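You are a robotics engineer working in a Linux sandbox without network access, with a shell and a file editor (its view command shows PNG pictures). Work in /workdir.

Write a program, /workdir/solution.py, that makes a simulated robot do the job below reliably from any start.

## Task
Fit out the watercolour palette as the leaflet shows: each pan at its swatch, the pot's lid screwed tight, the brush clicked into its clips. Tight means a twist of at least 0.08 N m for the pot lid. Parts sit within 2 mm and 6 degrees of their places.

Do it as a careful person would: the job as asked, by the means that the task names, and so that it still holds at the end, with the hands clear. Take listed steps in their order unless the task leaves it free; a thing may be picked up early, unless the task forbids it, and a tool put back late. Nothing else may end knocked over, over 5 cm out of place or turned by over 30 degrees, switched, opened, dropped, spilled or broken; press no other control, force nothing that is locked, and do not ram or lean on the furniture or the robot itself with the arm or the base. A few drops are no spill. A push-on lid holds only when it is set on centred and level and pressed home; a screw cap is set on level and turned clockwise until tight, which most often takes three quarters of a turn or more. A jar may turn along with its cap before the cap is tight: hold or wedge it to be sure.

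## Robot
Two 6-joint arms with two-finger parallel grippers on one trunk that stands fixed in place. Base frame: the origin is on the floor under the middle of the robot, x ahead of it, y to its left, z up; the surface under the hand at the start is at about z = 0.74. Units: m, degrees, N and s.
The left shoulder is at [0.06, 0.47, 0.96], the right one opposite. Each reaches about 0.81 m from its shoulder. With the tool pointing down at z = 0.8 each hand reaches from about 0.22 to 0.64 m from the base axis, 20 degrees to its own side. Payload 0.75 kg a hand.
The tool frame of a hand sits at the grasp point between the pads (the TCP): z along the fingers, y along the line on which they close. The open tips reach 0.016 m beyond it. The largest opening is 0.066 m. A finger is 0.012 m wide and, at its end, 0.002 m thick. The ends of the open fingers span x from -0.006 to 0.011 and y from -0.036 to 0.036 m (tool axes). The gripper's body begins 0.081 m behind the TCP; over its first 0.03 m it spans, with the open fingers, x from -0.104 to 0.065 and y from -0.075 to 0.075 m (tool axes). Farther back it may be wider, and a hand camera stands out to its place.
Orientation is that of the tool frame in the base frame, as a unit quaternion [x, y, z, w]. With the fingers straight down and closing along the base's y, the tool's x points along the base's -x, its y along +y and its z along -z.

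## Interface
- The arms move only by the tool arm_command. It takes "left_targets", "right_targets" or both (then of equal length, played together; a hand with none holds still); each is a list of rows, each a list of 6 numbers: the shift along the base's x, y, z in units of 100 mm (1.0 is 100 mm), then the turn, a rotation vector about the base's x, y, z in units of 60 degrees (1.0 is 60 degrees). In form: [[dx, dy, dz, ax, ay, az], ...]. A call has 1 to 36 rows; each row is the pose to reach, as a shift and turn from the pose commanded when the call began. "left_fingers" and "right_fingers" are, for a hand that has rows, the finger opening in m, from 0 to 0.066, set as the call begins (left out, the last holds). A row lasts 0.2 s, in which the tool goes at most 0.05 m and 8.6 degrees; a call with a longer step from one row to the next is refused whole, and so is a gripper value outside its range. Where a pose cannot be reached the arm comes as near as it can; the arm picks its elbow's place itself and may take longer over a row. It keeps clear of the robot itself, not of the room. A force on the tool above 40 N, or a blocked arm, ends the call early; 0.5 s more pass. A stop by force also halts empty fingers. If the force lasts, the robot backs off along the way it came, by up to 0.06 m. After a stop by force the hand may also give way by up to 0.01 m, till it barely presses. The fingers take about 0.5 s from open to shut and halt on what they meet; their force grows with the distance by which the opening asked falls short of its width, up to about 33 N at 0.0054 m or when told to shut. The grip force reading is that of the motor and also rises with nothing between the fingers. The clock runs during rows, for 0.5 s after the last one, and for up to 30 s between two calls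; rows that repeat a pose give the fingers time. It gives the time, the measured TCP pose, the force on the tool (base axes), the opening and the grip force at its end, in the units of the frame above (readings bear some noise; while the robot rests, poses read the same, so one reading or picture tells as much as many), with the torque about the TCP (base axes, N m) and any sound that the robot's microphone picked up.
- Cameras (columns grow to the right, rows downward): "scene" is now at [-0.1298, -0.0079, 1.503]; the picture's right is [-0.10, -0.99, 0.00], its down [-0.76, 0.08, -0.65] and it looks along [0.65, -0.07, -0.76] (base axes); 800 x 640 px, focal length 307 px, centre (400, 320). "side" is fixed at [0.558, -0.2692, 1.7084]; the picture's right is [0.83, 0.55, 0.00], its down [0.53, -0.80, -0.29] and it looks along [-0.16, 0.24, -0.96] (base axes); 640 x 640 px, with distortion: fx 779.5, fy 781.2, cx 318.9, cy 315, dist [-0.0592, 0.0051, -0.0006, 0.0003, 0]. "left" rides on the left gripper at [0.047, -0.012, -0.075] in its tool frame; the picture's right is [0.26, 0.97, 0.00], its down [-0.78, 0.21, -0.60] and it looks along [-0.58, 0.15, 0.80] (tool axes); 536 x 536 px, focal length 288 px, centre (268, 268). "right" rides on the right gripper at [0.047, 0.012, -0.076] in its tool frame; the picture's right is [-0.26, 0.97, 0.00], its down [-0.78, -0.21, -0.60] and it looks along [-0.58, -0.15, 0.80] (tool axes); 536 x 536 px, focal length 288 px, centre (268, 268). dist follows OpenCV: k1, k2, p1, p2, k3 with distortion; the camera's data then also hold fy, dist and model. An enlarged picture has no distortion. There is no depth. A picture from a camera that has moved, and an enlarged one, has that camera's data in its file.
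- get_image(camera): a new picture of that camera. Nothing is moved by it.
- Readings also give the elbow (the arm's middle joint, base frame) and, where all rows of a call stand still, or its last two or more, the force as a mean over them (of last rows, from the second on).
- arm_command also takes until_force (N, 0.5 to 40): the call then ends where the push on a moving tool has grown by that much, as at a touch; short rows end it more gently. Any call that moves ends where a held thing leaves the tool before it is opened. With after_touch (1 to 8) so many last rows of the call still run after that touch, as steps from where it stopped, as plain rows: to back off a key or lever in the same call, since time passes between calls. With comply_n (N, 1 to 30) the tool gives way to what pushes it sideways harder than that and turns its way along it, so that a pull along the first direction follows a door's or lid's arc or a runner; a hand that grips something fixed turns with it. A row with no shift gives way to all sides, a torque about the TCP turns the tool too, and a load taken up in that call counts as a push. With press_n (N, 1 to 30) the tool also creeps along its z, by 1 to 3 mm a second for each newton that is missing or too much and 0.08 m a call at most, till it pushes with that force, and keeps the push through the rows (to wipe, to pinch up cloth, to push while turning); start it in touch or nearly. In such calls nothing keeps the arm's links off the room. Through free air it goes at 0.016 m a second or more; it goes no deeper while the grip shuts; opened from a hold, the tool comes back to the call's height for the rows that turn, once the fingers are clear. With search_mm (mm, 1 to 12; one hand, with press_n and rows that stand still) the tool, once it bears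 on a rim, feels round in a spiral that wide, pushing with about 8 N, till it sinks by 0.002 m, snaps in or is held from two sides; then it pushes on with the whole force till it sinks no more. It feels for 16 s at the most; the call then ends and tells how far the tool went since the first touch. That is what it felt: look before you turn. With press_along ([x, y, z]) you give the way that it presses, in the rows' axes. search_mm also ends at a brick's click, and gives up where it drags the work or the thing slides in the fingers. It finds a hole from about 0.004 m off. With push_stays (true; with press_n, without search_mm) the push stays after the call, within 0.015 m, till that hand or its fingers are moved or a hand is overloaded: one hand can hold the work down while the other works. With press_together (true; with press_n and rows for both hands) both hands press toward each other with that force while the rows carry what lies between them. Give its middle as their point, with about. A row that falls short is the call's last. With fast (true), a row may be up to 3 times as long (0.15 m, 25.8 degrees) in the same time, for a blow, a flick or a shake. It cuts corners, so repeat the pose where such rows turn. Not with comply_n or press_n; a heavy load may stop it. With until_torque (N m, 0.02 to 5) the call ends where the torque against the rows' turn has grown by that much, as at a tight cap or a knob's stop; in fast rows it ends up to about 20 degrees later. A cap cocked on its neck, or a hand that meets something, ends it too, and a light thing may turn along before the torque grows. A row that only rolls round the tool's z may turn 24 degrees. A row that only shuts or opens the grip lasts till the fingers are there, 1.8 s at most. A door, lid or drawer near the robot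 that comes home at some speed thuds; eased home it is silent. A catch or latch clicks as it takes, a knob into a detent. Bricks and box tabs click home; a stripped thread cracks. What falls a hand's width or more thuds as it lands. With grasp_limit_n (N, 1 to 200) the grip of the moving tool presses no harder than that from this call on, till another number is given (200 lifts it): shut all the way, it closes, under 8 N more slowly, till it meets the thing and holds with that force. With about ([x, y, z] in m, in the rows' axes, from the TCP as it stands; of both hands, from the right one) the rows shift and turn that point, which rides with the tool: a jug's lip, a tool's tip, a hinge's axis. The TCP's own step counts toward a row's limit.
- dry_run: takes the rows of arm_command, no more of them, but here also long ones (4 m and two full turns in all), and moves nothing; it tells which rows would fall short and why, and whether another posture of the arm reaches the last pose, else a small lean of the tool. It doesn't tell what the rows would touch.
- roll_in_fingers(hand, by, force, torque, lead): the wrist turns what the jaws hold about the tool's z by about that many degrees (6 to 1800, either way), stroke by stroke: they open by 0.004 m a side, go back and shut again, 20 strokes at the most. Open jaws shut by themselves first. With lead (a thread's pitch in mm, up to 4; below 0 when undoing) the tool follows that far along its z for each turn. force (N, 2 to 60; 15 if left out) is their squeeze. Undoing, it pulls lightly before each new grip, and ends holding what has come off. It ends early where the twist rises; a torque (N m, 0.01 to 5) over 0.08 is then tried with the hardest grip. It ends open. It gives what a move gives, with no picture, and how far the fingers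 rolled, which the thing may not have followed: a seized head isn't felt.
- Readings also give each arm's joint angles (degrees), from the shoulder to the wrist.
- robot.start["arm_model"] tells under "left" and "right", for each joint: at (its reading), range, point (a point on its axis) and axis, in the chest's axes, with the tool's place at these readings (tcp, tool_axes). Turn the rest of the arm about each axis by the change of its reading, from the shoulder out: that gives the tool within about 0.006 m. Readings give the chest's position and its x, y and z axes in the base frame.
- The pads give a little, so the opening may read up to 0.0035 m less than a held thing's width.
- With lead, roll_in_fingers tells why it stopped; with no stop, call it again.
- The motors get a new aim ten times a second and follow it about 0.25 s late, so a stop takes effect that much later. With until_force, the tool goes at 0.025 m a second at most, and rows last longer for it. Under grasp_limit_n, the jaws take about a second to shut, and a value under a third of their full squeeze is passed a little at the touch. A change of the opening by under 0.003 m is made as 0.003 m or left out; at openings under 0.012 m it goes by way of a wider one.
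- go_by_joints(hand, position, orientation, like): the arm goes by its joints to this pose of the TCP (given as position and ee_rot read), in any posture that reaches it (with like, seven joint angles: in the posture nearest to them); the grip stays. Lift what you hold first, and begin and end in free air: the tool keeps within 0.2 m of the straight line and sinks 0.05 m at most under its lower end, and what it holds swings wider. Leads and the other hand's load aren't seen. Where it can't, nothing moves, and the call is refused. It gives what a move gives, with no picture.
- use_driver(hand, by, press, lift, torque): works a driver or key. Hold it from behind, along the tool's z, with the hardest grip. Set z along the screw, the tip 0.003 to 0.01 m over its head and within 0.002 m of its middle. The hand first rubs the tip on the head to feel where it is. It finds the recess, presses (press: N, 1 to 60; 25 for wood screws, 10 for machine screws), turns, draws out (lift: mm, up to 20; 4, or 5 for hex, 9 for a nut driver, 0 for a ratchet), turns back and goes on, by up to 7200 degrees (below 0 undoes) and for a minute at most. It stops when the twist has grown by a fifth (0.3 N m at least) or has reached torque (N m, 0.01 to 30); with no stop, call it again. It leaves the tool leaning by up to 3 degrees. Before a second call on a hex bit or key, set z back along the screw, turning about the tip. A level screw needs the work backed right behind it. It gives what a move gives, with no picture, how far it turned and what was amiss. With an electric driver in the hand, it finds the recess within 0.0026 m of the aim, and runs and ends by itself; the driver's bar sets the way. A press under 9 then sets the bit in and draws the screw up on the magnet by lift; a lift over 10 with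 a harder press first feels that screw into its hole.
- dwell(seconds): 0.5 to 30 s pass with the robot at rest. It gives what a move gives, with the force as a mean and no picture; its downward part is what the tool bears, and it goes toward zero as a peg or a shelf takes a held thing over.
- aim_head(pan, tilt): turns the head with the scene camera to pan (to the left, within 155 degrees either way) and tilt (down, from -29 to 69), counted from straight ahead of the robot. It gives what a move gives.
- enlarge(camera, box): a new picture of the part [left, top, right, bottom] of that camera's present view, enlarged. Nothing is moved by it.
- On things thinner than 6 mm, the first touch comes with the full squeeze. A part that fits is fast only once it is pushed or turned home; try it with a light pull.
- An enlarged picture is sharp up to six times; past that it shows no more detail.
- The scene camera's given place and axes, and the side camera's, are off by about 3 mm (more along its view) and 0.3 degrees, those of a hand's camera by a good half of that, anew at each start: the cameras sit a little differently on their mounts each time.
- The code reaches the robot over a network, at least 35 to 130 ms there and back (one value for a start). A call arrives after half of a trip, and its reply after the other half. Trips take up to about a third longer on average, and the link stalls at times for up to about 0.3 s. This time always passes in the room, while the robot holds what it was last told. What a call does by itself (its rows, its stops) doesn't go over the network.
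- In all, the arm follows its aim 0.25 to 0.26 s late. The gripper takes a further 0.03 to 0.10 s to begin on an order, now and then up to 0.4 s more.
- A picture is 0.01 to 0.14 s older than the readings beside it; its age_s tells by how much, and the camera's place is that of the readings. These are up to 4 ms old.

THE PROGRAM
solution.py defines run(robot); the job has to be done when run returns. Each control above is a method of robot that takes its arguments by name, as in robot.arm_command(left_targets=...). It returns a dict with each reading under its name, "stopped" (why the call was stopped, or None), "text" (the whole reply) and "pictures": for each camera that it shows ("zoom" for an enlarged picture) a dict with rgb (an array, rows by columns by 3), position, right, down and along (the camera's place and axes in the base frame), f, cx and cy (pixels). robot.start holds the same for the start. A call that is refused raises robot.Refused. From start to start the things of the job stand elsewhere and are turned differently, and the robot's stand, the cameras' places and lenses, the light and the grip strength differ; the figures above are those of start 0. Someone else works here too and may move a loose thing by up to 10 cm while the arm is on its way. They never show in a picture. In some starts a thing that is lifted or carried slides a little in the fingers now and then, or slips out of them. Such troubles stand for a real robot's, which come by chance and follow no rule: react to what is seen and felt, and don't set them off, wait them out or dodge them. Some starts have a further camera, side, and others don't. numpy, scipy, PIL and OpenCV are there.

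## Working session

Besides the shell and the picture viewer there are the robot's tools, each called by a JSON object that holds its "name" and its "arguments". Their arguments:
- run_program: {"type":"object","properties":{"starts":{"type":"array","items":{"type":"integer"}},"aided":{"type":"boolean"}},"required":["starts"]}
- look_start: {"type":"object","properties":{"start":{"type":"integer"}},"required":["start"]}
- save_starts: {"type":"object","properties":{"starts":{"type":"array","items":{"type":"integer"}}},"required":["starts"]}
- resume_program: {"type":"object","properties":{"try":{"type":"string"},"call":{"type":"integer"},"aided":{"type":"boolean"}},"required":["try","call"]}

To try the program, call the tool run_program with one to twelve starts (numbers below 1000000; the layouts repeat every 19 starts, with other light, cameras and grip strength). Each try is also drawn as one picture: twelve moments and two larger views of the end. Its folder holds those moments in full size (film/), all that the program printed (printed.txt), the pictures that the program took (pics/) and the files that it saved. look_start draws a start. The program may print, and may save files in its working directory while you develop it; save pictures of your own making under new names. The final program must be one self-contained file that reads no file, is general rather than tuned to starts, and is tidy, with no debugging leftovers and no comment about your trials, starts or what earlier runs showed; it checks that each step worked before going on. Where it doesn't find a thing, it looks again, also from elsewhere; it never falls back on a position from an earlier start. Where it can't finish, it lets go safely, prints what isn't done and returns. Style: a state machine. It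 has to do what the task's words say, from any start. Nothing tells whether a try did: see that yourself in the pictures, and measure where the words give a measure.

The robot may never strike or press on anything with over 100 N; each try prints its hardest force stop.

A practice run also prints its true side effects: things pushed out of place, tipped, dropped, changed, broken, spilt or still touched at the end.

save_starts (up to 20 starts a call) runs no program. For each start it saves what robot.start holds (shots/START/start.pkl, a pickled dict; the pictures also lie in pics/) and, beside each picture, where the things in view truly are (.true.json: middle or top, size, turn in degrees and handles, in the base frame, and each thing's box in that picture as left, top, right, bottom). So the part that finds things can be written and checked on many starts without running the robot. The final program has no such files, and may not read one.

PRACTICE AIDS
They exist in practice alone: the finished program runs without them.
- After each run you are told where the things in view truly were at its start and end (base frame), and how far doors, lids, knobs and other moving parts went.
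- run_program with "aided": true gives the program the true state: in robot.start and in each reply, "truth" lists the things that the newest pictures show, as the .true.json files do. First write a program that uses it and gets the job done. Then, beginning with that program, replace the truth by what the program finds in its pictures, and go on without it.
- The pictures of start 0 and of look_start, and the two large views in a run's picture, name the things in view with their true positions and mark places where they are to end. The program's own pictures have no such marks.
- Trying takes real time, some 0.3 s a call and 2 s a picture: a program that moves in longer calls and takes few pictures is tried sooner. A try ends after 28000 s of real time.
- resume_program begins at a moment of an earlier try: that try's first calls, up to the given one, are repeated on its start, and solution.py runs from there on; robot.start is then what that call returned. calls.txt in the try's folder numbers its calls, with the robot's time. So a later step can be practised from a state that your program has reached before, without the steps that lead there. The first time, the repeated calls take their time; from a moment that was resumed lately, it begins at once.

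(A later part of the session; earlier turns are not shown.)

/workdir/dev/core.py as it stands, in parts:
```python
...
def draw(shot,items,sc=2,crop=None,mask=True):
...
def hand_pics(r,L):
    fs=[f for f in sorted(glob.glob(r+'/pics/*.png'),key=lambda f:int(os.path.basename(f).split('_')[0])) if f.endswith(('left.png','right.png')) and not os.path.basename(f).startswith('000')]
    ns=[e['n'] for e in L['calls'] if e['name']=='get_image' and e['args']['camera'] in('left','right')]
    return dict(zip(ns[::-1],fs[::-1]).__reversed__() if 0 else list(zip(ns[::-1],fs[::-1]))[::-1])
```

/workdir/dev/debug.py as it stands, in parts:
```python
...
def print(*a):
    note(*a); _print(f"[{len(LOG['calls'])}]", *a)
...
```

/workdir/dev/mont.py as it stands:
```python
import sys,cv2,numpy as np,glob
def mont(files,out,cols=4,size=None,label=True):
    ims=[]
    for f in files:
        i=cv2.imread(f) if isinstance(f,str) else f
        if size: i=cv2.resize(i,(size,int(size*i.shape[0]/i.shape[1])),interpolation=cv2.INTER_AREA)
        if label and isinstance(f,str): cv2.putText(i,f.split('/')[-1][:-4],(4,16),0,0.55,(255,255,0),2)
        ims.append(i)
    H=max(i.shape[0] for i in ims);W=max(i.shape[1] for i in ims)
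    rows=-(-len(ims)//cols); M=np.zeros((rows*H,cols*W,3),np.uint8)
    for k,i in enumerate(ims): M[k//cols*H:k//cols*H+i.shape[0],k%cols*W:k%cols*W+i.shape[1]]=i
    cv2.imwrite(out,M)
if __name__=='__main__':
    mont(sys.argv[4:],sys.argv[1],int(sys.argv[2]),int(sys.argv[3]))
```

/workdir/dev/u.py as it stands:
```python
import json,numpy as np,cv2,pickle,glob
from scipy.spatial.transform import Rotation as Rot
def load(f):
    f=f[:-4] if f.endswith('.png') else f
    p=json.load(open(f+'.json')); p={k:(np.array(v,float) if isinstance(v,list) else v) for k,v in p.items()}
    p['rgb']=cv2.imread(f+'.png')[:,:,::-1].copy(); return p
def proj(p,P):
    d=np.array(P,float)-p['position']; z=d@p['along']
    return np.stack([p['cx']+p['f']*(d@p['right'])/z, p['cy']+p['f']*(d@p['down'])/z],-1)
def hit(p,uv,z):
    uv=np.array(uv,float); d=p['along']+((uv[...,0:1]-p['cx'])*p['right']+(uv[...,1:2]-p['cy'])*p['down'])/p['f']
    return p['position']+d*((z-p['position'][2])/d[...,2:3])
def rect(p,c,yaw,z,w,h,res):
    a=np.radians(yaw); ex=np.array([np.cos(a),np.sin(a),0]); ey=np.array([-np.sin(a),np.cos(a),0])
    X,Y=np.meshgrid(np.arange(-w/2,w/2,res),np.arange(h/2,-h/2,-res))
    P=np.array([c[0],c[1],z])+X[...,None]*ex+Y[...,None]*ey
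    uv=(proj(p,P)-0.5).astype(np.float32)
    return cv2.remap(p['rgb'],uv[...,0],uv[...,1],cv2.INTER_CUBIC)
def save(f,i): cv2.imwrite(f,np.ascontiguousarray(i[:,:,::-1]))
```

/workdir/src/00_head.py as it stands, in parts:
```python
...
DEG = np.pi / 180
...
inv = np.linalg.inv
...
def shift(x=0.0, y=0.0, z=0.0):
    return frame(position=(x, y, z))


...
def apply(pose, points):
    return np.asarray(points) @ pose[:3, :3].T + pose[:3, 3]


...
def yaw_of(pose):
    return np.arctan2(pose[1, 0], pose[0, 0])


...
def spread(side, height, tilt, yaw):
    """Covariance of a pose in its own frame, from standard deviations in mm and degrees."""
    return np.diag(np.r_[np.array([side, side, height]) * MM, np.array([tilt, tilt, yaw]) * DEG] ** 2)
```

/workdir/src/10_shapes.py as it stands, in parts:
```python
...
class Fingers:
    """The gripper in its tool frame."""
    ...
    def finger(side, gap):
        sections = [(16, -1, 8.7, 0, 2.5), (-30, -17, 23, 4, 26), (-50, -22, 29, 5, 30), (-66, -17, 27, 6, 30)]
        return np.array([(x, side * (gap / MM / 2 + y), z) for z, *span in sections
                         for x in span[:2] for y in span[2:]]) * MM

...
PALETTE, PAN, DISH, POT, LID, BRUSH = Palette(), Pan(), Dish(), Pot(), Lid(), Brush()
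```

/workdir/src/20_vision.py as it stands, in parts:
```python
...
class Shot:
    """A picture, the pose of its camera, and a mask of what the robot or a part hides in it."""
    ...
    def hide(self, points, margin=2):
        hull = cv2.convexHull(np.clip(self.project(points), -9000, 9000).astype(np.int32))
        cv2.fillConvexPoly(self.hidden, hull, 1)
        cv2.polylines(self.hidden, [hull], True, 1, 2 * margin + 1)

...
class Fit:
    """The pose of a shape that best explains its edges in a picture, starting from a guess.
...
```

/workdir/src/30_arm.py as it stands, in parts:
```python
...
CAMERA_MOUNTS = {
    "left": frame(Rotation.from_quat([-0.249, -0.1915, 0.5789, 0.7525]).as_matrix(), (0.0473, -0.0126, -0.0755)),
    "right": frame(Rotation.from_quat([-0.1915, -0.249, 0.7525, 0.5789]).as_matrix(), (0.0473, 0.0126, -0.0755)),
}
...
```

```bash
cd /workdir; cat > dev/t19.py <<'E'
from core import *
r=glob.glob(f'/workdir/runs/{sys.argv[1]}*')[0];L=pickle.load(open(r+'/log.pkl','rb'));ims=[]
for n,f in hand_pics(r,L).items():
    F={x['shape']:x for x in L['fits'] if x['n']==n}
    if 'Palette' not in F or not('Lid' in F or 'Pot' in F): continue
    sh=Shot(load(f),F['Palette']['cam']);a=L['calls'][n-1]['arms']['right']
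    for side in(-1,1): sh.hide(apply(F['Palette']['cam']@inv(CAMERA_MOUNTS['right']),Fingers.finger(side,.042)))
    if 'Lid' in F: sh.hide(apply(F['Lid']['pose'],LID.body),3)
    elif a['held']: continue
    seat=F['Palette']['pose']@shift(.075,-.058,.0331)
    fit=Fit(sh,POT,seat,spread(1,.1,.1,.1),(4,3,2,1.5))
    print(n,f'{fit.support:.2f} {fit.seen:.2f}',(inv(seat)@fit.pose)[:3,3]*1e3,(inv(seat)@F['Lid']['pose'])[:3,3]*1e3 if 'Lid' in F else '', yaw_of(inv(seat)@F['Lid']['pose'])/DEG if 'Lid' in F else '')
    if len(ims)<4: ims.append(draw(sh,[(POT,fit.pose)]+([(LID,F['Lid']['pose'])] if 'Lid' in F else []),2.5,175))
cv2.imwrite('/workdir/v/a.png',np.hstack(ims))
E
python3 dev/t19.py 015
```

```text
27 0.86 1.00 [-0.35  0.71  0.14]  
37 1.00 0.15 [-0.75  0.53  0.01] [-0.54  0.81 24.62] -66.32537762358064
43 1.00 0.10 [-0.67  0.72  0.  ] [-0.46  1.06 17.8 ] -65.90933801460885
54 0.00 0.07 [0. 0. 0.] [-0.92  0.81 15.47] -65.77413791305102
66 0.00 0.13 [-0.  0.  0.] [ 1.27 -1.89 13.89] -66.00079595118001
75 0.00 0.06 [ 0. -0.  0.] [-0.22  1.22 14.42] -65.73072539177149
87 0.00 0.01 [-0.  0.  0.] [ 0.2   1.27 14.24] -66.07262365749288
98 0.00 0.00 [0. 0. 0.] [-1.7   1.22 15.18] -65.88637144904351
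110 0.00 0.12 [0. 0. 0.] [-1.3  -1.77 14.77] -65.80333332731864
119 0.00 0.00 [ 0. -0.  0.] [-1.62  2.56 15.41] -65.96242672802057
130 0.00 0.05 [0. 0. 0.] [ 0.89  0.45 13.02] -65.76147683960728
136 0.00 0.08 [-0.  0. -0.] [-3.08  0.12 15.95] -66.04359816240776
145 0.00 0.06 [ 0.  0. -0.] [-0.23 -0.15 13.34] -65.83332730126948
```

View /workdir/v/a.png

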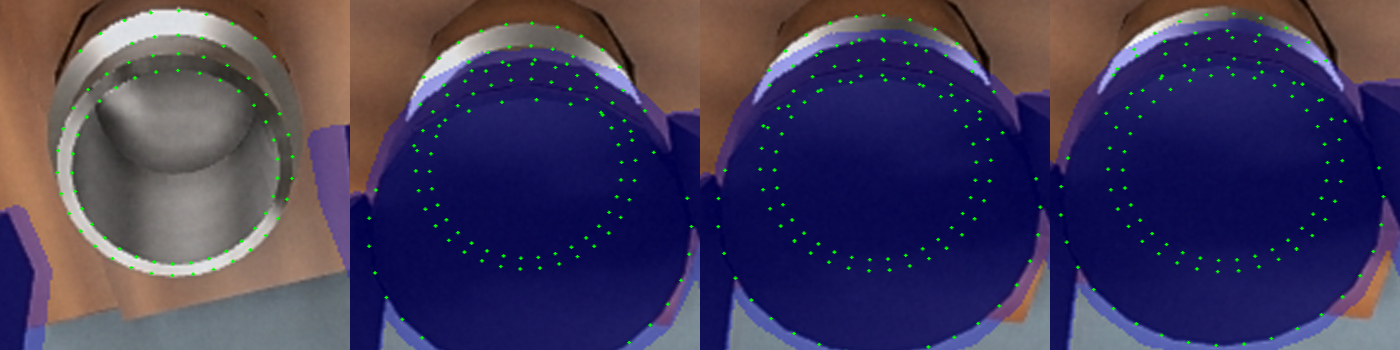

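```bash
cd /workdir && ls -la . src dev && wc -l src/*.py && cat src/00_head.py src/10_shapes.py
```

```text
.:
total 104
drwxr-xr-x  9 agent agent  4096 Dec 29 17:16 .
drwxr-xr-x 22 root  root   4096 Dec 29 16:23 ..
-rwxr-xr-x  1 agent agent   252 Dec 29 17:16 build.sh
drwxr-xr-x  2 agent agent  4096 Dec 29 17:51 dev
-rw-r--r--  1 agent agent   690 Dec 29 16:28 lay.py
drwxr-xr-x  2 agent agent  4096 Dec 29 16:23 pics
drwxr-xr-x 23 agent agent  4096 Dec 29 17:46 runs
drwxr-xr-x 21 agent agent  4096 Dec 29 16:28 shots
-rw-r--r--  1 agent agent 60999 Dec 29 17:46 solution.py
drwxr-xr-x  2 agent agent  4096 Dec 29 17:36 src
drwxr-xr-x  3 agent agent  4096 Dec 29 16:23 start0
drwxr-xr-x  2 agent agent  4096 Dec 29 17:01 v

dev:
total 47548
drwxr-xr-x 2 agent agent     4096 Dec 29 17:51 .
drwxr-xr-x 9 agent agent     4096 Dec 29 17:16 ..
-rw-r--r-- 1 agent agent     1580 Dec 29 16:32 base.py
-rw-r--r-- 1 agent agent     1800 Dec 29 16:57 bundle.py
-rw-r--r-- 1 agent agent     2028 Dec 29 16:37 cal.py
-rw-r--r-- 1 agent agent     2476 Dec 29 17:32 core.py
-rw-r--r-- 1 agent agent     2210 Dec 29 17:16 debug.py
-rw-r--r-- 1 agent agent     1362 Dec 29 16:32 e1.py
-rw-r--r-- 1 agent agent     1954 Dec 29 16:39 e2.py
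-rw-r--r-- 1 agent agent     1783 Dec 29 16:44 e3.py
-rw-r--r-- 1 agent agent      420 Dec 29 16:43 f1.py
-rw-r--r-- 1 agent agent     1665 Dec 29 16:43 f2.py
-rw-r--r-- 1 agent agent      791 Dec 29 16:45 f3.py
-rw-r--r-- 1 agent agent      491 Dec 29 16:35 g1.py
-rw-r--r-- 1 agent agent 48305428 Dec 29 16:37 g2.pkl
-rw-r--r-- 1 agent agent     3673 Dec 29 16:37 g2.py
-rw-r--r-- 1 agent agent     1380 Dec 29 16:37 g3.py
-rw-r--r-- 1 agent agent      488 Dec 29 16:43 g4.py
-rw-r--r-- 1 agent agent      665 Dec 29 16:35 j1.py
-rw-r--r-- 1 agent agent     1831 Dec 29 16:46 j2.py
-rw-r--r-- 1 agent agent     2159 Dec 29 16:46 j3.py
-rw-r--r-- 1 agent agent     1019 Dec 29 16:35 kin0.py
-rw-r--r-- 1 agent agent      394 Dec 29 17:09 m1.py
-rw-r--r-- 1 agent agent      739 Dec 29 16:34 mont.py
-rw-r--r-- 1 agent agent      734 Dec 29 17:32 only.py
-rw-r--r-- 1 agent agent     1073 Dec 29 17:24 plot.py
-rw-r--r-- 1 agent agent     1811 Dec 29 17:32 show.py
-rw-r--r-- 1 agent agent     1011 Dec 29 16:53 t1.py
-rw-r--r-- 1 agent agent     1032 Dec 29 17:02 t10.py
-rw-r--r-- 1 agent agent     2917 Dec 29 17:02 t11.py
-rw-r--r-- 1 agent agent     1311 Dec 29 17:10 t12.py
-rw-r--r-- 1 agent agent      680 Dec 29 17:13 t13.py
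-rw-r--r-- 1 agent agent      613 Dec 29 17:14 t14.py
-rw-r--r-- 1 agent agent      491 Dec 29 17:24 t15.py
-rw-r--r-- 1 agent agent      473 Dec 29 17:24 t16.py
-rw-r--r-- 1 agent agent      826 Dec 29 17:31 t17.py
-rw-r--r-- 1 agent agent      747 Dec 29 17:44 t18.py
-rw-r--r-- 1 agent agent     1025 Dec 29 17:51 t19.py
-rw-r--r-- 1 agent agent     1490 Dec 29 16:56 t2.py
-rw-r--r-- 1 agent agent     1260 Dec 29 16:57 t3.py
-rw-r--r-- 1 agent agent    78019 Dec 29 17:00 t4.pkl
-rw-r--r-- 1 agent agent     1978 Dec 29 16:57 t4.py
-rw-r--r-- 1 agent agent     1121 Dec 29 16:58 t5.py
-rw-r--r-- 1 agent agent     2161 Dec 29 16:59 t6.py
-rw-r--r-- 1 agent agent    97012 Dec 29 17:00 t7.pkl
-rw-r--r-- 1 agent agent      873 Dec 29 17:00 t7.py
-rw-r--r-- 1 agent agent     2147 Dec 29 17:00 t8.py
-rw-r--r-- 1 agent agent      838 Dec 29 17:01 t9.py
-rw-r--r-- 1 agent agent     1100 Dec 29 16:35 u.py
-rw-r--r-- 1 agent agent      150 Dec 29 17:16 x1.py
-rw-r--r-- 1 agent agent     1200 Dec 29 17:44 x2.py
-rw-r--r-- 1 agent agent     1789 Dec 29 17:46 x3.py

src:
total 76
drwxr-xr-x 2 agent agent  4096 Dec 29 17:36 .
drwxr-xr-x 9 agent agent  4096 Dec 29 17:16 ..
-rw-r--r-- 1 agent agent  1928 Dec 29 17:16 00_head.py
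-rw-r--r-- 1 agent agent  8839 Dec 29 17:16 10_shapes.py
-rw-r--r-- 1 agent agent 10863 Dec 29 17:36 20_vision.py
-rw-r--r-- 1 agent agent 10885 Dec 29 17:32 30_arm.py
-rw-r--r-- 1 agent agent  6656 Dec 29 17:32 40_bench.py
-rw-r--r-- 1 agent agent  3939 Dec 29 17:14 50_plan.py
-rw-r--r-- 1 agent agent 13156 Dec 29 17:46 60_job.py
   80 src/00_head.py
  227 src/10_shapes.py
  200 src/20_vision.py
  245 src/30_arm.py
  128 src/40_bench.py
   75 src/50_plan.py
  297 src/60_job.py
 1252 total
"""Fit out the watercolour palette: pans, mixing dish, pot, lid and brush, in the leaflet's order.

The head camera finds the things. Each hand camera then measures a part against the fingers and
against its place by fitting edge models to the picture, which also calibrates that arm.
Poses are 4x4 matrices in metres; shapes are written down in millimetres.
"""
import enum
import functools
import itertools

import cv2
import numpy as np
from scipy.ndimage import gaussian_filter1d, maximum_filter
from scipy.optimize import linear_sum_assignment
from scipy.spatial.transform import Rotation

MM = 0.001
DEG = np.pi / 180
X, Y, Z = np.eye(3)
inv = np.linalg.inv
norm = np.linalg.norm


# ---------------------------------------------------------------- poses

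def rot(vector):
    return cv2.Rodrigues(np.asarray(vector, float))[0]


def rotvec(matrix):
    return Rotation.from_matrix(matrix[:3, :3]).as_rotvec()


def frame(rotation=np.eye(3), position=(0, 0, 0)):
    pose = np.eye(4)
    pose[:3, :3], pose[:3, 3] = rotation, position
    return pose


def shift(x=0.0, y=0.0, z=0.0):
    return frame(position=(x, y, z))


def turn(axis, angle):
    return frame(rot(np.asarray(axis) * angle))


def flat(x, y, z, yaw):
    return frame(rot(Z * yaw), (x, y, z))


def twist(vector):
    return frame(rot(vector[3:]), vector[:3])


def untwist(pose):
    return np.r_[pose[:3, 3], rotvec(pose)]


def apply(pose, points):
    return np.asarray(points) @ pose[:3, :3].T + pose[:3, 3]


def levelled(pose):
    return flat(*pose[:3, 3], yaw_of(pose))


def yaw_of(pose):
    return np.arctan2(pose[1, 0], pose[0, 0])


def tilt_of(pose):
    return np.arccos(np.clip(pose[2, 2], -1, 1))


def spread(side, height, tilt, yaw):
    """Covariance of a pose in its own frame, from standard deviations in mm and degrees."""
    return np.diag(np.r_[np.array([side, side, height]) * MM, np.array([tilt, tilt, yaw]) * DEG] ** 2)


# ---------------------------------------------------------------- the things

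TABLE = 0.740
PALETTE_TOP = 0.754


def box(half_x, half_y, x=0.0, y=0.0):
    return np.array([[-1, -1], [1, -1], [1, 1], [-1, 1]]) * [half_x, half_y] + [x, y]


def ring(radius, corners=32, x=0.0, y=0.0):
    angles = np.arange(corners) * 2 * np.pi / corners
    return np.stack([np.cos(angles), np.sin(angles)], 1) * radius + [x, y]


def prism(corners, bottom, top):
    return np.vstack([np.c_[corners, np.full(len(corners), z)] for z in (bottom, top)]) * MM


def patch(half_x, half_y, x=0.0, y=0.0, z=0.0):
    grid = itertools.product(np.linspace(-half_x, half_x, 7), np.linspace(-half_y, half_y, 7), [0])
    return (np.array(list(grid)) + [x, y, z]) * MM


class Outline:
    """Points along edges. Sign 1: brighter on the left of the way, as seen; -1: darker; 0: either."""

    def __init__(self, spacing, eye=(0, 0, 1)):
        self.spacing, self.eye, self.rows = spacing, np.array(eye) / MM, []

    def line(self, start, end, sign):
        start, end = np.array(start, float), np.array(end, float)
        length = norm(end - start)
        count = max(1, int(length / self.spacing - 0.5))
        offsets = (np.arange(count) - (count - 1) / 2) * self.spacing
        way = (end - start) / length
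        self.rows.append(np.c_[((start + end) / 2 + offsets[:, None] * way) * MM,
                               np.tile(np.r_[way, sign], (count, 1))])
        return self

    def loop(self, corners, z, sign, facing=(-1, 1)):
        """The sides of an anticlockwise polygon whose outsides face the eye by a cosine in this range."""
        for start, end in zip(corners, np.roll(corners, -1, 0)):
            view = self.eye - np.r_[(start + end) / 2, z]
            outward = np.array([end[1] - start[1], start[0] - end[0], 0])
            if facing[0] <= view @ outward / (norm(view) * norm(outward)) <= facing[1]:
                self.line((*start, z), (*end, z), sign)
        return self

    def arrays(self):
        rows = np.vstack(self.rows)
        return rows[:, :3], rows[:, 3:6], rows[:, 6]


NEAR, FAR = (0, 1), (-1, 0)


class Palette:
    """Origin in the middle of its top face; x runs from the first swatch to the last."""
    symmetry = 1
    level = PALETTE_TOP
    columns = (np.arange(8) - 3.5) * 28
    body = prism(box(120, 110), -14, 0)
    shelf, insert = prism(box(120, 110), -14, -5), prism(box(120, 96, 0, 14), -14, 0)
    recesses = [box(12.4, 18.4, x, -2) for x in columns] + [box(51, 21, -50, -54), ring(22.2, 12, 75, -58)]
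    swatches = [patch(8, 10, x, 43) for x in columns]
    face = np.vstack([patch(0.5, 20, x + 14, 60) for x in columns[:-1]])

    def __init__(self):
        self.top = self.printed(Outline(3))
        for recess in self.recesses:
            self.top.loop(recess, 0, 0)

    def printed(self, outline):
        outline.loop(box(114.1, 40.1, 0, 63.95), 0.4, 1)
        for x in self.columns:
            corners = np.c_[box(11.35, 15, x, 43.75), np.full(4, 0.4)]
            for k in (3, 0, 1):
                outline.line(corners[k], corners[(k + 1) % 4], -1)
        outline.line((120, -82, 0), (120, 110, 0), 0).line((120, 110, 0), (-120, 110, 0), 0)
        return outline.line((-120, 110, 0), (-120, -82, 0), 0).line((-120, -109.6, -5.3), (120, -109.6, -5.3), 0)

    def edges(self, eye, coarse):
        outline = self.printed(Outline(4, eye))
        if not coarse:
            for recess in self.recesses:
                outline.loop(recess, 0, -1, (-1, -0.15))
            for x in (-120, 120):
                outline.line((x, -110, -5), (x, -82, -5), 0)
            if eye[1] < -0.11:
                outline.line((-120, -82, 0), (120, -82, 0), 1)
        return outline.arrays()


class Shape:
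    """A part, with its origin in the middle of its top face.

    It is held across its y, at hold_x, with the fingertips so deep below its origin. variants are the
    turns after which it is the same as before.
    """
    heading, hold_x = 0, 0.0
    leans = (0, 10, -10, 20, -20, 27, -27, 33, -33, 38)

    @property
    def variants(self):
        count = self.symmetry or 24
        return [turn(Z, k * 2 * np.pi / count) for k in range(count)]


class Pan(Shape):
    symmetry = 2
    size, depth, play = np.array([24, 36, 13.5]) * MM, 8 * MM, 0.4 * MM
    level = TABLE + 13.5 * MM
    body = prism(box(12, 18), -13.5, 0.5)
    face = patch(7, 13)
    top = Outline(1.5).loop(box(12, 18), 0, 1).loop(box(10.5, 16.5), 0, -1)

    def edges(self, eye, coarse):
        outline, paint = Outline(2, eye).loop(box(11.86, 17.86), 0, 1), box(10.45, 16.47)
        return outline.loop(paint, 0, -1, NEAR).loop(paint, 0.5, -1, FAR).arrays()


class Dish(Shape):
    symmetry = 2
    size, depth, play = np.array([100, 40, 16]) * MM, 10 * MM, 1 * MM
    level = TABLE + 16 * MM
    body = prism(box(50, 20), -16, 0)
    face = np.vstack([patch(45, 1, 0, y) for y in (-17, 17)])

    def __init__(self):
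        self.top = self.outline(Outline(2))

    @staticmethod
    def outline(outline):
        for x in (-32, 0, 32):
            outline.loop(ring(13.45, 24, x), 0, -1)
        return outline.loop(box(50, 20), 0, 1)

    def edges(self, eye, coarse):
        return self.outline(Outline(3, eye)).arrays()


class Pot(Shape):
    symmetry = 0
    size, depth, play = np.array([41.2, 41.2, 39]) * MM, 24 * MM, 0.8 * MM
    level = TABLE + 39 * MM
    body = np.vstack([prism(ring(20.6, 16), -39, -11), prism(ring(17.6, 16), -11, 0)])
    face = prism(ring(16.5), 0, 0)
    top = Outline(1.5).loop(ring(17.6, 48), 0, 0).loop(ring(15.4, 48), 0, 0)

    def edges(self, eye, coarse):
        outline = Outline(3, eye).loop(ring(17.6), 0, 0).loop(ring(15.4), 0, 0)
        return outline.loop(ring(20.6), -11, 0, (0.05, 1)).loop(ring(17.6), -9.5, 0, (0.2, 1)).arrays()


class Lid(Shape):
    symmetry = 0
    size, depth, leans = np.array([43, 43, 13]) * MM, 9 * MM, (0,)
    level = TABLE + 13 * MM
    body = prism(ring(21.5, 16), -13, 0)
    face = patch(12, 12)
    top = Outline(1.5).loop(ring(21, 48), 0, 0)

    def edges(self, eye, coarse):
        outline = Outline(3, eye).loop(ring(21.4), -0.7, -1, FAR).loop(ring(21.4), -12.6, -1, (0.1, 1))
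        return outline.loop(ring(20.5), 0, 1, (0.1, 1)).arrays()


class Brush(Shape):
    """Origin on its axis, at the point that belongs midway between the clips; x towards the tip."""
    symmetry = 1
    size, depth, heading, hold_x = np.array([168, 9, 9]) * MM, 4 * MM, 180, 4 * MM
    variants = [turn(X, roll * DEG) for roll in (0, 10, -10, 20, -20, 30, -30, 38, -38)]
    level = TABLE + 12.5 * MM
    body = prism(box(84, 4.5, 4), -4.5, 4.5)
    face = patch(55, 1.5, -14, 0, 3)
    ferrule = patch(5, 1, 60, 0, 2.5)

    def edges(self, eye, coarse):
        up = np.r_[0, eye[1:]] / norm(eye[1:])
        left = np.cross(up, X)
        outline = Outline(5)
        for side in (-1, 1):
            outline.line(-80 * X + 4.5 * side * left, 52 * X + 4.5 * side * left, 0)
        cap_shows = eye[0] < -80 * MM
        for x, bulge in ((-80, -up if cap_shows else up), (52, up)):
            arc = [x * X + 4 * (np.cos(a) * bulge + np.sin(a) * left) for a in np.linspace(-0.9, 0.9, 7)]
            for start, end in zip(arc, arc[1:]):
                outline.line(start, end, 0)
        return outline.arrays()


class Fingers:
    """The gripper in its tool frame."""
    tip = 16 * MM
    pad = 3.8 * MM

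    @staticmethod
    def finger(side, gap):
        sections = [(16, -1, 8.7, 0, 2.5), (-30, -17, 23, 4, 26), (-50, -22, 29, 5, 30), (-66, -17, 27, 6, 30)]
        return np.array([(x, side * (gap / MM / 2 + y), z) for z, *span in sections
                         for x in span[:2] for y in span[2:]]) * MM

    @staticmethod
    @functools.cache
    def hull(gap):
        """Points on the outside of the fingertips, and of the rest of the hand."""
        ends = np.stack([Fingers.finger(side, gap).reshape(4, 4, 3) for side in (-1, 1)], 1).reshape(4, 8, 3)
        tips = np.linspace(ends[0], ends[1], 16)[:8].reshape(-1, 4, 3)
        rest = np.vstack([ends[1:].reshape(-1, 3), prism(box(30, 75), -110, -81), prism(box(18, 30, 47), -100, -66),
                          prism(box(22, 22, -82), -135, -92), prism(ring(45, 8), -220, -160)])
        return np.vstack([*tips, *(tips[:, :2] + tips[:, 2:]) / 2]), rest

    @staticmethod
    def edges(eye, coarse):
        outline = Outline(1.5)
        for side in (-1, 1):
            corners = [(-10, 35.5, -9), (-1, 33, 16), (8.66, 33, 16), (8.66, 36.05, 16), (12.8, 44.2, -4)]
            corners = np.array(corners) * [1, side, 1]
            for k in (0, 1, 3):
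                outline.line(corners[k], corners[k + 1], side)
        return outline.arrays()


PALETTE, PAN, DISH, POT, LID, BRUSH = Palette(), Pan(), Dish(), Pot(), Lid(), Brush()
```

```bash
cd /workdir && cat src/20_vision.py src/30_arm.py
```

```text
# ---------------------------------------------------------------- pictures

class Shot:
    """A picture, the pose of its camera, and a mask of what the robot or a part hides in it."""

    def __init__(self, picture, pose=None):
        self.rgb = picture["rgb"].astype(np.float32)
        self.focal = picture["f"]
        self.centre = np.array([picture["cx"], picture["cy"]])
        axes = np.stack([picture["right"], picture["down"], picture["along"]], 1)
        given = frame(Rotation.from_matrix(axes).as_matrix(), picture["position"])
        self.pose = given if pose is None else pose
        self.hidden = np.zeros(self.rgb.shape[:2], np.uint8)
        self.hidden[:3] = self.hidden[-3:] = self.hidden[:, :3] = self.hidden[:, -3:] = 1

    def project(self, points):
        local = (points - self.pose[:3, 3]) @ self.pose[:3, :3]
        return local[..., :2] / np.maximum(local[..., 2:], 1e-4) * self.focal + self.centre

    def hide(self, points, margin=2):
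        hull = cv2.convexHull(np.clip(self.project(points), -9000, 9000).astype(np.int32))
        cv2.fillConvexPoly(self.hidden, hull, 1)
        cv2.polylines(self.hidden, [hull], True, 1, 2 * margin + 1)

    def shows(self, pixels):
        height, width = self.hidden.shape
        columns = np.clip(pixels[..., 0], 0, width - 1).astype(int)
        rows = np.clip(pixels[..., 1], 0, height - 1).astype(int)
        return self.hidden[rows, columns] == 0

    def sample(self, pixels):
        pixels = np.clip(pixels - 0.5, -9, 9000).astype(np.float32)
        return cv2.remap(self.rgb, pixels[..., 0], pixels[..., 1], cv2.INTER_LINEAR,
                         borderMode=cv2.BORDER_REPLICATE)

    def colour(self, pose, points):
        """Median colour at these points of a thing, or None where too few of them show."""
        pixels = self.project(apply(pose, points))
        pixels = pixels[self.shows(pixels)]
        return np.median(self.sample(pixels[None])[0], 0) if len(pixels) > 0.2 * len(points) else None

    def from_above(self, pose, half, step):
        """The picture laid onto the xy plane of a pose: colours (rows are y) and where they show."""
        x, y = np.meshgrid(*[np.arange(-round(h / step), round(h / step) + 1) * step for h in half])
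        pixels = self.project(apply(pose, np.stack([x, y, 0 * x], -1)))
        return self.sample(pixels), self.shows(pixels)

    def edges_near(self, pixels, normals, signs, reach):
        """Offsets along the normals to the strongest edge of the right sign, and which were found."""
        steps = np.arange(-reach - 2, reach + 2.01, 0.5)
        line = pixels[:, None] + normals[:, None] * steps[:, None]
        along = normals[:, None, ::-1] * [1, -1]
        profile = sum(self.sample(line + along * k) for k in (-1, 0, 1)) / 3
        slope = 2 * gaussian_filter1d(profile, 1.5, axis=1, order=1)
        strength = norm(slope, axis=2) * (slope.sum(2) * signs[:, None] >= 0)
        score = np.sqrt(strength) * np.exp(-0.5 * (steps / reach) ** 2) * self.shows(line)
        score[:, 1:-1] *= (strength[:, 1:-1] >= strength[:, 2:]) & (strength[:, 1:-1] >= strength[:, :-2])
        score[:, :4] = score[:, -4:] = 0
        best, index = score.argmax(1).clip(1, len(steps) - 2), np.arange(len(pixels))
        before, peak, after = (strength[index, best + k] for k in (-1, 0, 1))
        fraction = np.clip(0.5 * (before - after) / np.minimum(before - 2 * peak + after, -1e-6), -1, 1)
        return steps[best] + 0.5 * fraction, (score[index, best] > 0) & (peak > 7)


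class Fit:
    """The pose of a shape that best explains its edges in a picture, starting from a guess.

    info is what the picture alone tells about the pose; support is the share of the edge points in
    view that lie on an edge, and seen the share of all its edge points that are in view.
    """

    def __init__(self, shot, shape, guess, covariance, reaches=(6, 4, 2.5, 1.5), start=None):
        self.pose = guess if start is None else start
        self.info, self.support, self.seen = np.zeros((6, 6)), 0.0, 0.0
        prior, bloom = np.diag(np.r_[np.zeros(6), 1 / 0.3 ** 2]), 0.2
        prior[:6, :6] = inv(covariance)
        points, tangents, signs = shape.edges(apply(inv(self.pose), shot.pose[:3, 3]), reaches[0] > 8)
        for reach in reaches:
            pixels = shot.project(apply(self.pose, points))
            along = shot.project(apply(self.pose, points + tangents * 1e-4)) - pixels
            normals = along[:, ::-1] * [1, -1] / (norm(along, axis=1)[:, None] + 1e-12)
            visible = shot.shows(pixels)
            self.seen = visible.mean()
            offsets, found = shot.edges_near(pixels, normals, signs, reach)
            found &= visible
            if found.sum() < 8:
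                self.support = 0.0
                return
            local, normal, sign = points[found], normals[found], signs[found]
            target = pixels[found] + normal * offsets[found, None]
            moved = [shot.project(apply(self.pose @ twist(step), local)) for step in np.eye(6) * 1e-5]
            jacobian = np.stack([((m - pixels[found]) * normal).sum(1) / 1e-5 for m in moved] + [-sign], 1)
            noise = (0.2 * reach) ** 2 * max(1.0, found.sum() / 25)
            for _ in range(4):
                error = ((target - shot.project(apply(self.pose, local))) * normal).sum(1) + bloom * sign
                weighted = jacobian.T / (noise * (1 + (error / (0.25 * reach)) ** 2))
                off = np.r_[untwist(inv(guess) @ self.pose), bloom - 0.2]
                step = np.linalg.solve(weighted @ jacobian + prior, weighted @ error - prior @ off)
                self.pose, bloom = self.pose @ twist(step[:6]), bloom + step[6]
        info = weighted @ jacobian
        self.info = info[:6, :6] - np.outer(info[:6, 6], info[6, :6]) / (info[6, 6] + prior[6, 6])
        self.support = (abs(error) < 0.8).sum() / visible.sum()

    @property
    def score(self):
        return self.support * np.sqrt(self.seen)


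def best_fit(shot, shape, guess, covariance, starts, reaches=(8, 5, 3, 2, 1.5)):
    """The best of the fits from several starting poses; a near perfect one ends the search."""
    fits = []
    for start in starts:
        fits.append(Fit(shot, shape, guess, covariance, reaches, start))
        if fits[-1].support > 0.93:
            return fits[-1]
    return max(fits, key=lambda fit: fit.score)


def matches(shot, shape, centre, half, count):
    """Level poses in a box round a point at which the shape's top face matches edges in the picture."""
    step = 2 * MM if shape is PALETTE else MM
    image, shown = shot.from_above(shift(*centre), half, step)
    image = cv2.GaussianBlur(image, (0, 0), 0.7)
    dx, dy = (cv2.Sobel(image, -1, *order, scale=1 / 8) for order in ((1, 0), (0, 1)))
    weight = cv2.erode(shown.astype(np.uint8), np.ones((5, 5))) / ((dx ** 2 + dy ** 2).sum(2) + 8.0 ** 2)
    fields = (dx ** 2 - dy ** 2).sum(2) * weight, (2 * dx * dy).sum(2) * weight
    points, tangents, _ = shape.top.arrays()
    radius = norm(points[:, :2], axis=1).max()
    size = int(radius / step) + 2
    yaws = np.arange(0, 2 * np.pi / shape.symmetry, 2 * step / radius) if shape.symmetry else np.zeros(1)
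    best, best_yaw = np.full(shown.shape, -1.0), np.zeros(shown.shape)
    for yaw in yaws:
        cells = np.rint(apply(turn(Z, yaw), points)[:, :2] / step).astype(int) + size
        angles = 2 * (np.arctan2(tangents[:, 1], tangents[:, 0]) + yaw)
        score = 0
        for field, part in zip(fields, (np.cos(angles), np.sin(angles))):
            kernel = np.zeros((2 * size + 1,) * 2, np.float32)
            np.add.at(kernel, (cells[:, 1], cells[:, 0]), -part / len(points))
            score = score + cv2.filter2D(field, -1, kernel, borderType=cv2.BORDER_CONSTANT)
        best_yaw[score > best] = yaw
        best = np.maximum(best, score)
    peaks = np.argwhere(best == maximum_filter(best, 11))
    peaks = peaks[np.argsort(-best[tuple(peaks.T)])[:count]]
    middle = np.array(shown.shape) // 2
    return [flat(*(centre + np.r_[(peak - middle)[::-1] * step, 0]), best_yaw[tuple(peak)]) for peak in peaks]


def brush_matches(shot, centre, half):
    """Level poses at which the brush would cover a long red streak, one of their ends meeting."""
    image, shown = shot.from_above(shift(*centre), half, MM)
    red, green, blue = cv2.GaussianBlur(image, (0, 0), 1).transpose(2, 0, 1)
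    mask = (shown & (red - green > 0.22 * red + 5 + 2 * np.maximum(green - blue, 0))).astype(np.uint8)
    count, labels = cv2.connectedComponents(cv2.morphologyEx(mask, cv2.MORPH_CLOSE, np.ones((5, 5))))
    poses = []
    for label in 1 + np.flatnonzero(np.bincount(labels.ravel())[1:] > 150):
        cells = (np.argwhere(labels == label) - np.array(shown.shape) // 2)[:, ::-1] * MM + centre[:2]
        middle = cells.mean(0)
        length, width = np.linalg.svd(cells - middle, full_matrices=False)[2]
        if np.ptp(cells @ length) > 45 * MM and np.std(cells @ width) < 4 * MM:
            for way in (length, -length):
                along = (cells - middle) @ way
                for x in (along.max() - 52 * MM, along.min() + 80 * MM):
                    poses.append(flat(*(middle + x * way), centre[2], np.arctan2(way[1], way[0])))
    return poses


def looks_right(shot, shape, pose):
    """Whether a thing whose edges fit also has the shape's colours."""
    face = shot.colour(pose, shape.face)
    if face is None:
        return False
    white = np.percentile(shot.rgb[::4, ::4].mean(2), 98)
    if shape is BRUSH:
        ferrule = shot.colour(pose, BRUSH.ferrule)
        return face[0] > 1.2 * face[1] and (ferrule is None or ferrule[1] - ferrule[2] > 0.15 * ferrule[0])
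    if shape is LID:
        return face.mean() < 0.7 * white and np.ptp(face) < 0.15 * white
    return shape is not DISH or face.min() > 0.5 * white


def search(shot, shape, centre, half, count):
    """Fits of the things of this shape that lie in a box round a point, the best first."""
    centre = np.asarray(centre)
    guesses = brush_matches(shot, centre, half) if shape is BRUSH else matches(shot, shape, centre, half, count)
    fits = [Fit(shot, shape, guess, spread(3, 1, 0.5, 4), (5, 3, 2, 1.5, 1.5)) for guess in guesses]
    kept = []
    for fit in sorted(fits, key=lambda fit: -fit.score):
        alone = all(norm(fit.pose[:2, 3] - other.pose[:2, 3]) > 15 * MM for other in kept)
        if alone and fit.support > 0.68 and fit.seen > 0.4 and looks_right(shot, shape, fit.pose):
            kept.append(fit)
    return kept


def paint_misfit(colour, swatch):
    """How badly a paint matches a swatch, allowing for other light and some glare."""
    terms = np.vstack([np.c_[swatch, np.ones(3)], [30, 0], [0, 0.2]])
    wanted = np.r_[colour, 30, 0]
    return norm(terms @ np.linalg.lstsq(terms, wanted, rcond=None)[0] - wanted)


# ---------------------------------------------------------------- the arms

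DOWN = frame(np.diag([-1.0, 1, -1]))
WIDE_OPEN = 0.066
CAMERA_MOUNTS = {
    "left": frame(Rotation.from_quat([-0.249, -0.1915, 0.5789, 0.7525]).as_matrix(), (0.0473, -0.0126, -0.0755)),
    "right": frame(Rotation.from_quat([-0.1915, -0.249, 0.7525, 0.5789]).as_matrix(), (0.0473, 0.0126, -0.0755)),
}


class Trouble(Exception):
    """A step did not work."""


def about_y(angle):
    c, s = np.cos(angle), np.sin(angle)
    return np.array([[c, 0, s], [0, 1, 0], [-s, 0, c]])


def about_z(angle):
    c, s = np.cos(angle), np.sin(angle)
    return np.array([[c, -s, 0], [s, c, 0], [0, 0, 1]])


def wrapped(angle):
    return (angle + np.pi) % (2 * np.pi) - np.pi


class Link:
    """The robot and its newest readings."""

    def __init__(self, robot):
        self.robot, self.now = robot, robot.start

    def call(self, name, **arguments):
        reply = getattr(self.robot, name)(**arguments)
        if "left_position" in reply:
            self.now = reply
        return reply

    def picture(self, camera, box=None):
        if box is None:
            return self.call("get_image", camera=camera)["pictures"][camera]
        return self.call("enlarge", camera=camera, box=[int(edge) for edge in box])["pictures"]["zoom"]


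class Arm:
    """One arm with its hand camera. Poses are true ones: the readings, corrected by what it has seen.

    The joints sag and stick, so each is aimed past its goal by its sag and its play.
    """
    PLAY = np.array([0.11, 0.7, 0.32, 0.1, 0.2, 0.13]) * DEG
    LOWEST = np.array([-120, -60, 5, -110, 15, -173]) * DEG
    HIGHEST = np.array([120, 69.5, 170, 110, 124, 173]) * DEG

    def __init__(self, link, hand):
        self.link, self.hand = link, hand
        start = link.robot.start
        model = start["arm_model"][hand]
        points = np.array(model["point"] + [model["tcp"]]) + start["chest position"]
        self.shoulder = points[1]
        self.upper, self.fore, self.length = norm(np.diff(points[[1, 3, 5, 7]], axis=0), axis=1)
        self.crank = np.arccos((points[3, 2] - points[1, 2]) / self.upper) - model["at"][1] * DEG
        self.errors = np.zeros(9)
        self.doubt = np.diag(np.r_[np.array([1.3, 0.8, 0.9, 3.5, 3, 3.5]) * DEG, np.array([6, 4, 2]) * MM] ** 2)
        self.mount = CAMERA_MOUNTS[hand]
        self.wish = self.joints
        self.aim = self.inverse(shift(*start[hand + "_position"]) @ shift(z=6 * MM) @ DOWN)
        self.bias = np.zeros(6)
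        self.in_hand = None
        self.held = None
        self.find_mount(start["pictures"][hand])

    # kinematics

    def forward(self, q):
        base = about_z(q[0])
        forearm = base @ about_y(q[1] + q[2])
        tool = forearm @ about_z(q[3]) @ about_y(q[4]) @ about_z(q[5])
        elbow = self.shoulder + self.upper * (base @ about_y(q[1] + self.crank))[:, 2]
        return frame(tool, elbow + self.fore * forearm[:, 2] + self.length * tool[:, 2])

    def inverse(self, pose):
        wrist = pose[:3, 3] - self.length * pose[:3, 2] - self.shoulder
        a, b, d = self.upper, self.fore, norm(wrist)
        azimuth, polar = np.arctan2(wrist[1], wrist[0]), np.arccos(wrist[2] / d)
        upper = polar - np.arccos(min(1, (a * a + d * d - b * b) / (2 * a * d)))
        fore = polar + np.arccos(min(1, (b * b + d * d - a * a) / (2 * b * d)))
        r = (about_z(azimuth) @ about_y(fore)).T @ pose[:3, :3]
        return np.array([azimuth, upper - self.crank, fore - upper + self.crank, np.arctan2(r[1, 2], r[0, 2]),
                         np.arccos(np.clip(r[2, 2], -1, 1)), np.arctan2(r[2, 1], -r[2, 0])])

    def true_pose(self, q, errors):
        return shift(*errors[6:]) @ self.forward(q + errors[:6])

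    def solve(self, pose):
        """The joint readings at which the tool truly has this pose."""
        return wrapped(self.inverse(shift(*-self.errors[6:]) @ pose) - self.errors[:6])

    def strain(self, pose):
        """0 for an easy pose, growing towards the joints' limits; infinite with too little to spare."""
        q = self.solve(pose)
        spare = np.minimum(q - self.LOWEST, self.HIGHEST - q)
        return np.inf if spare.min() < 3 * DEG else (np.maximum(0, 1.5 - spare / (10 * DEG)) ** 2).sum()

    def sag(self, q):
        upper, fore = np.sin(q[1] + self.crank), np.sin(q[1] + q[2])
        tool = self.forward(q)[:2, 2] @ [np.cos(q[0]), np.sin(q[0])]
        return self.bias + np.array([0, -1.14 * upper - 0.32 * fore + 0.16 * tool, -0.26 * fore - 0.51 * tool,
                                     0, -0.28 * tool, 0]) * DEG

    # readings

    @property
    def joints(self):
        now = self.link.now
        return self.inverse(frame(Rotation.from_quat(now[self.hand + "_ee_rot"]).as_matrix(),
                                  now[self.hand + "_position"]))

    @property
    def pose(self):
        return self.true_pose(self.joints, self.errors)

    @property
    def gap(self):
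        return self.link.now[self.hand + "_finger_gap"]

    # seeing

    def find_mount(self, picture):
        """Where the camera sits, from the open fingertips in its picture; tells whether they were found."""
        shot = Shot(picture, CAMERA_MOUNTS[self.hand])
        starts = [shift(x, y) for x, y in itertools.product((0, -2.5 * MM, 2.5 * MM), repeat=2)]
        fit = best_fit(shot, Fingers, np.eye(4), spread(1.5, 1.5, 0.12, 0.12), starts)
        if fit.support > 0.8:
            self.mount = inv(fit.pose) @ shot.pose
        return fit.support > 0.8

    def shoot(self):
        picture = self.link.picture(self.hand)
        shot = Shot(picture, self.pose @ self.mount)
        for side in (-1, 1):
            shot.hide(apply(self.pose, Fingers.finger(side, self.gap)))
        return shot

    def learn(self, fit, known, covariance):
        """Refine the joint offsets by a thing just seen, whose pose is known so well; gives its pose anew."""
        q, relative = self.joints, inv(self.pose) @ fit.pose

        def misfit(errors):
            return untwist(inv(known) @ self.true_pose(q, errors) @ relative)

        noise = inv(fit.info + np.eye(6)) + covariance + spread(0.8, 0.8, 0.2, 0.15)
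        slope = np.stack([(misfit(self.errors + step) - misfit(self.errors)) / 1e-5 for step in np.eye(9) * 1e-5], 1)
        gain = self.doubt @ slope.T @ inv(slope @ self.doubt @ slope.T + noise)
        self.errors = self.errors - gain @ misfit(self.errors)
        self.doubt = self.doubt - gain @ slope @ self.doubt
        self.doubt += np.diag(np.r_[np.full(6, 0.03 * DEG), np.full(3, 0.2 * MM)] ** 2)
        return self.pose @ relative

    # moving

    def sweep(self, start, end, step=0.03):
        """Poses between two, the wrist going straight while the hand turns the way that its roll allows."""
        change = self.solve(end) - self.solve(start)
        yaw = np.arctan2(end[1, 1], end[0, 1]) - np.arctan2(start[1, 1], start[0, 1])
        yaw = change[0] - change[5] + wrapped(yaw - change[0] + change[5])
        rest = rotvec(about_z(-yaw) @ end[:3, :3] @ start[:3, :3].T)
        first, last = (pose[:3, 3] - self.length * pose[:3, 2] * [1, 1, 0] for pose in (start, end))
        count = int(max(norm(last - first), np.hypot(yaw, norm(rest)) * 0.26) / step) + 1
        poses = []
        for share in np.arange(1, count + 1) / count:
            tool = about_z(share * yaw) @ rot(share * rest) @ start[:3, :3]
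            poses.append(frame(tool, first + share * (last - first) + self.length * tool[:, 2] * [1, 1, 0]))
        return poses

    def follow(self, poses, pressing=False, **options):
        """Go through these poses. While pressing, go on from the last goal instead of from the reading."""
        wish = self.wish if pressing else self.joints
        slack = self.aim - wish - self.sag(wish)
        aims = []
        for goal in map(self.solve, poses):
            if (goal < self.LOWEST).any() or (goal > self.HIGHEST).any():
                raise Trouble(f"the {self.hand} hand can't reach its goal")
            band = self.PLAY + np.maximum(0, abs(slack) - self.PLAY) * np.exp(-abs(goal - wish) / (3 * DEG))
            slack = np.clip(slack + 12 * (goal - wish), np.where(slack < 0, -band, -self.PLAY),
                            np.where(slack > 0, band, self.PLAY))
            aims.append(goal + self.sag(goal) + slack)
            wish = goal
        self.wish = wish
        aims.append(aims[-1])
        while aims:
            rows, reached = self.rows_towards(aims)
            reply = self.command(rows, **options)
            if reply["stopped"]:
                return reply
            self.aim = reached
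        if not pressing:
            self.bias += 0.25 * np.clip(wish - self.joints, -0.5 * DEG, 0.5 * DEG)
        return reply

    def rows_towards(self, aims):
        """Takes as many aims off the list as fit into one call; gives their rows and the last of them."""
        origin, reached, rows = self.forward(self.aim), self.aim, [np.zeros(6)]
        while aims and len(rows) <= 36 and norm(rows[-1][3:]) < 2.5:
            pose = self.forward(aims[0])
            row = np.r_[(pose[:3, 3] - origin[:3, 3]) * 10, rotvec(pose @ inv(origin)) / (60 * DEG)]
            if norm((row - rows[-1])[:3]) > 0.49 or norm((row - rows[-1])[3:]) > 0.141:
                aims.insert(0, (reached + aims[0]) / 2)
            else:
                rows.append(row)
                reached = aims.pop(0)
        return rows[1:], reached

    def command(self, rows, fingers=None, **options):
        options[self.hand + "_targets"] = np.asarray(rows, float).tolist()
        if fingers is not None:
            options[self.hand + "_fingers"] = float(np.clip(fingers, 0, WIDE_OPEN))
        reply = self.link.call("arm_command", **options)
        if reply["stopped"]:
            self.wish = self.joints
            self.aim = self.wish + self.sag(self.wish)
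        return reply

    def go(self, *goals, pressing=False, **options):
        """Go through these poses on straight ways."""
        poses = [self.true_pose(self.wish, self.errors) if pressing else self.pose]
        for goal in goals:
            poses += self.sweep(poses[-1], goal)
        reply = self.follow(poses[1:], pressing, **options)
        if reply["stopped"]:
            raise Trouble(f"the {self.hand} hand was stopped: {reply['stopped']}")

    def settle(self, goal, sideways, height, tries=5):
        """Go to a pose nearby, and correct until the tool is this close to it."""
        for _ in range(tries):
            off, turned = self.pose[:3, 3] - goal[:3, 3], rotvec(self.pose @ inv(goal))
            if norm(off[:2]) < sideways and abs(off[2]) < height and norm(turned) < 0.8 * DEG:
                return
            self.go(goal)

    def set_fingers(self, opening, **options):
        self.command([np.zeros(6)], opening, **options)
```

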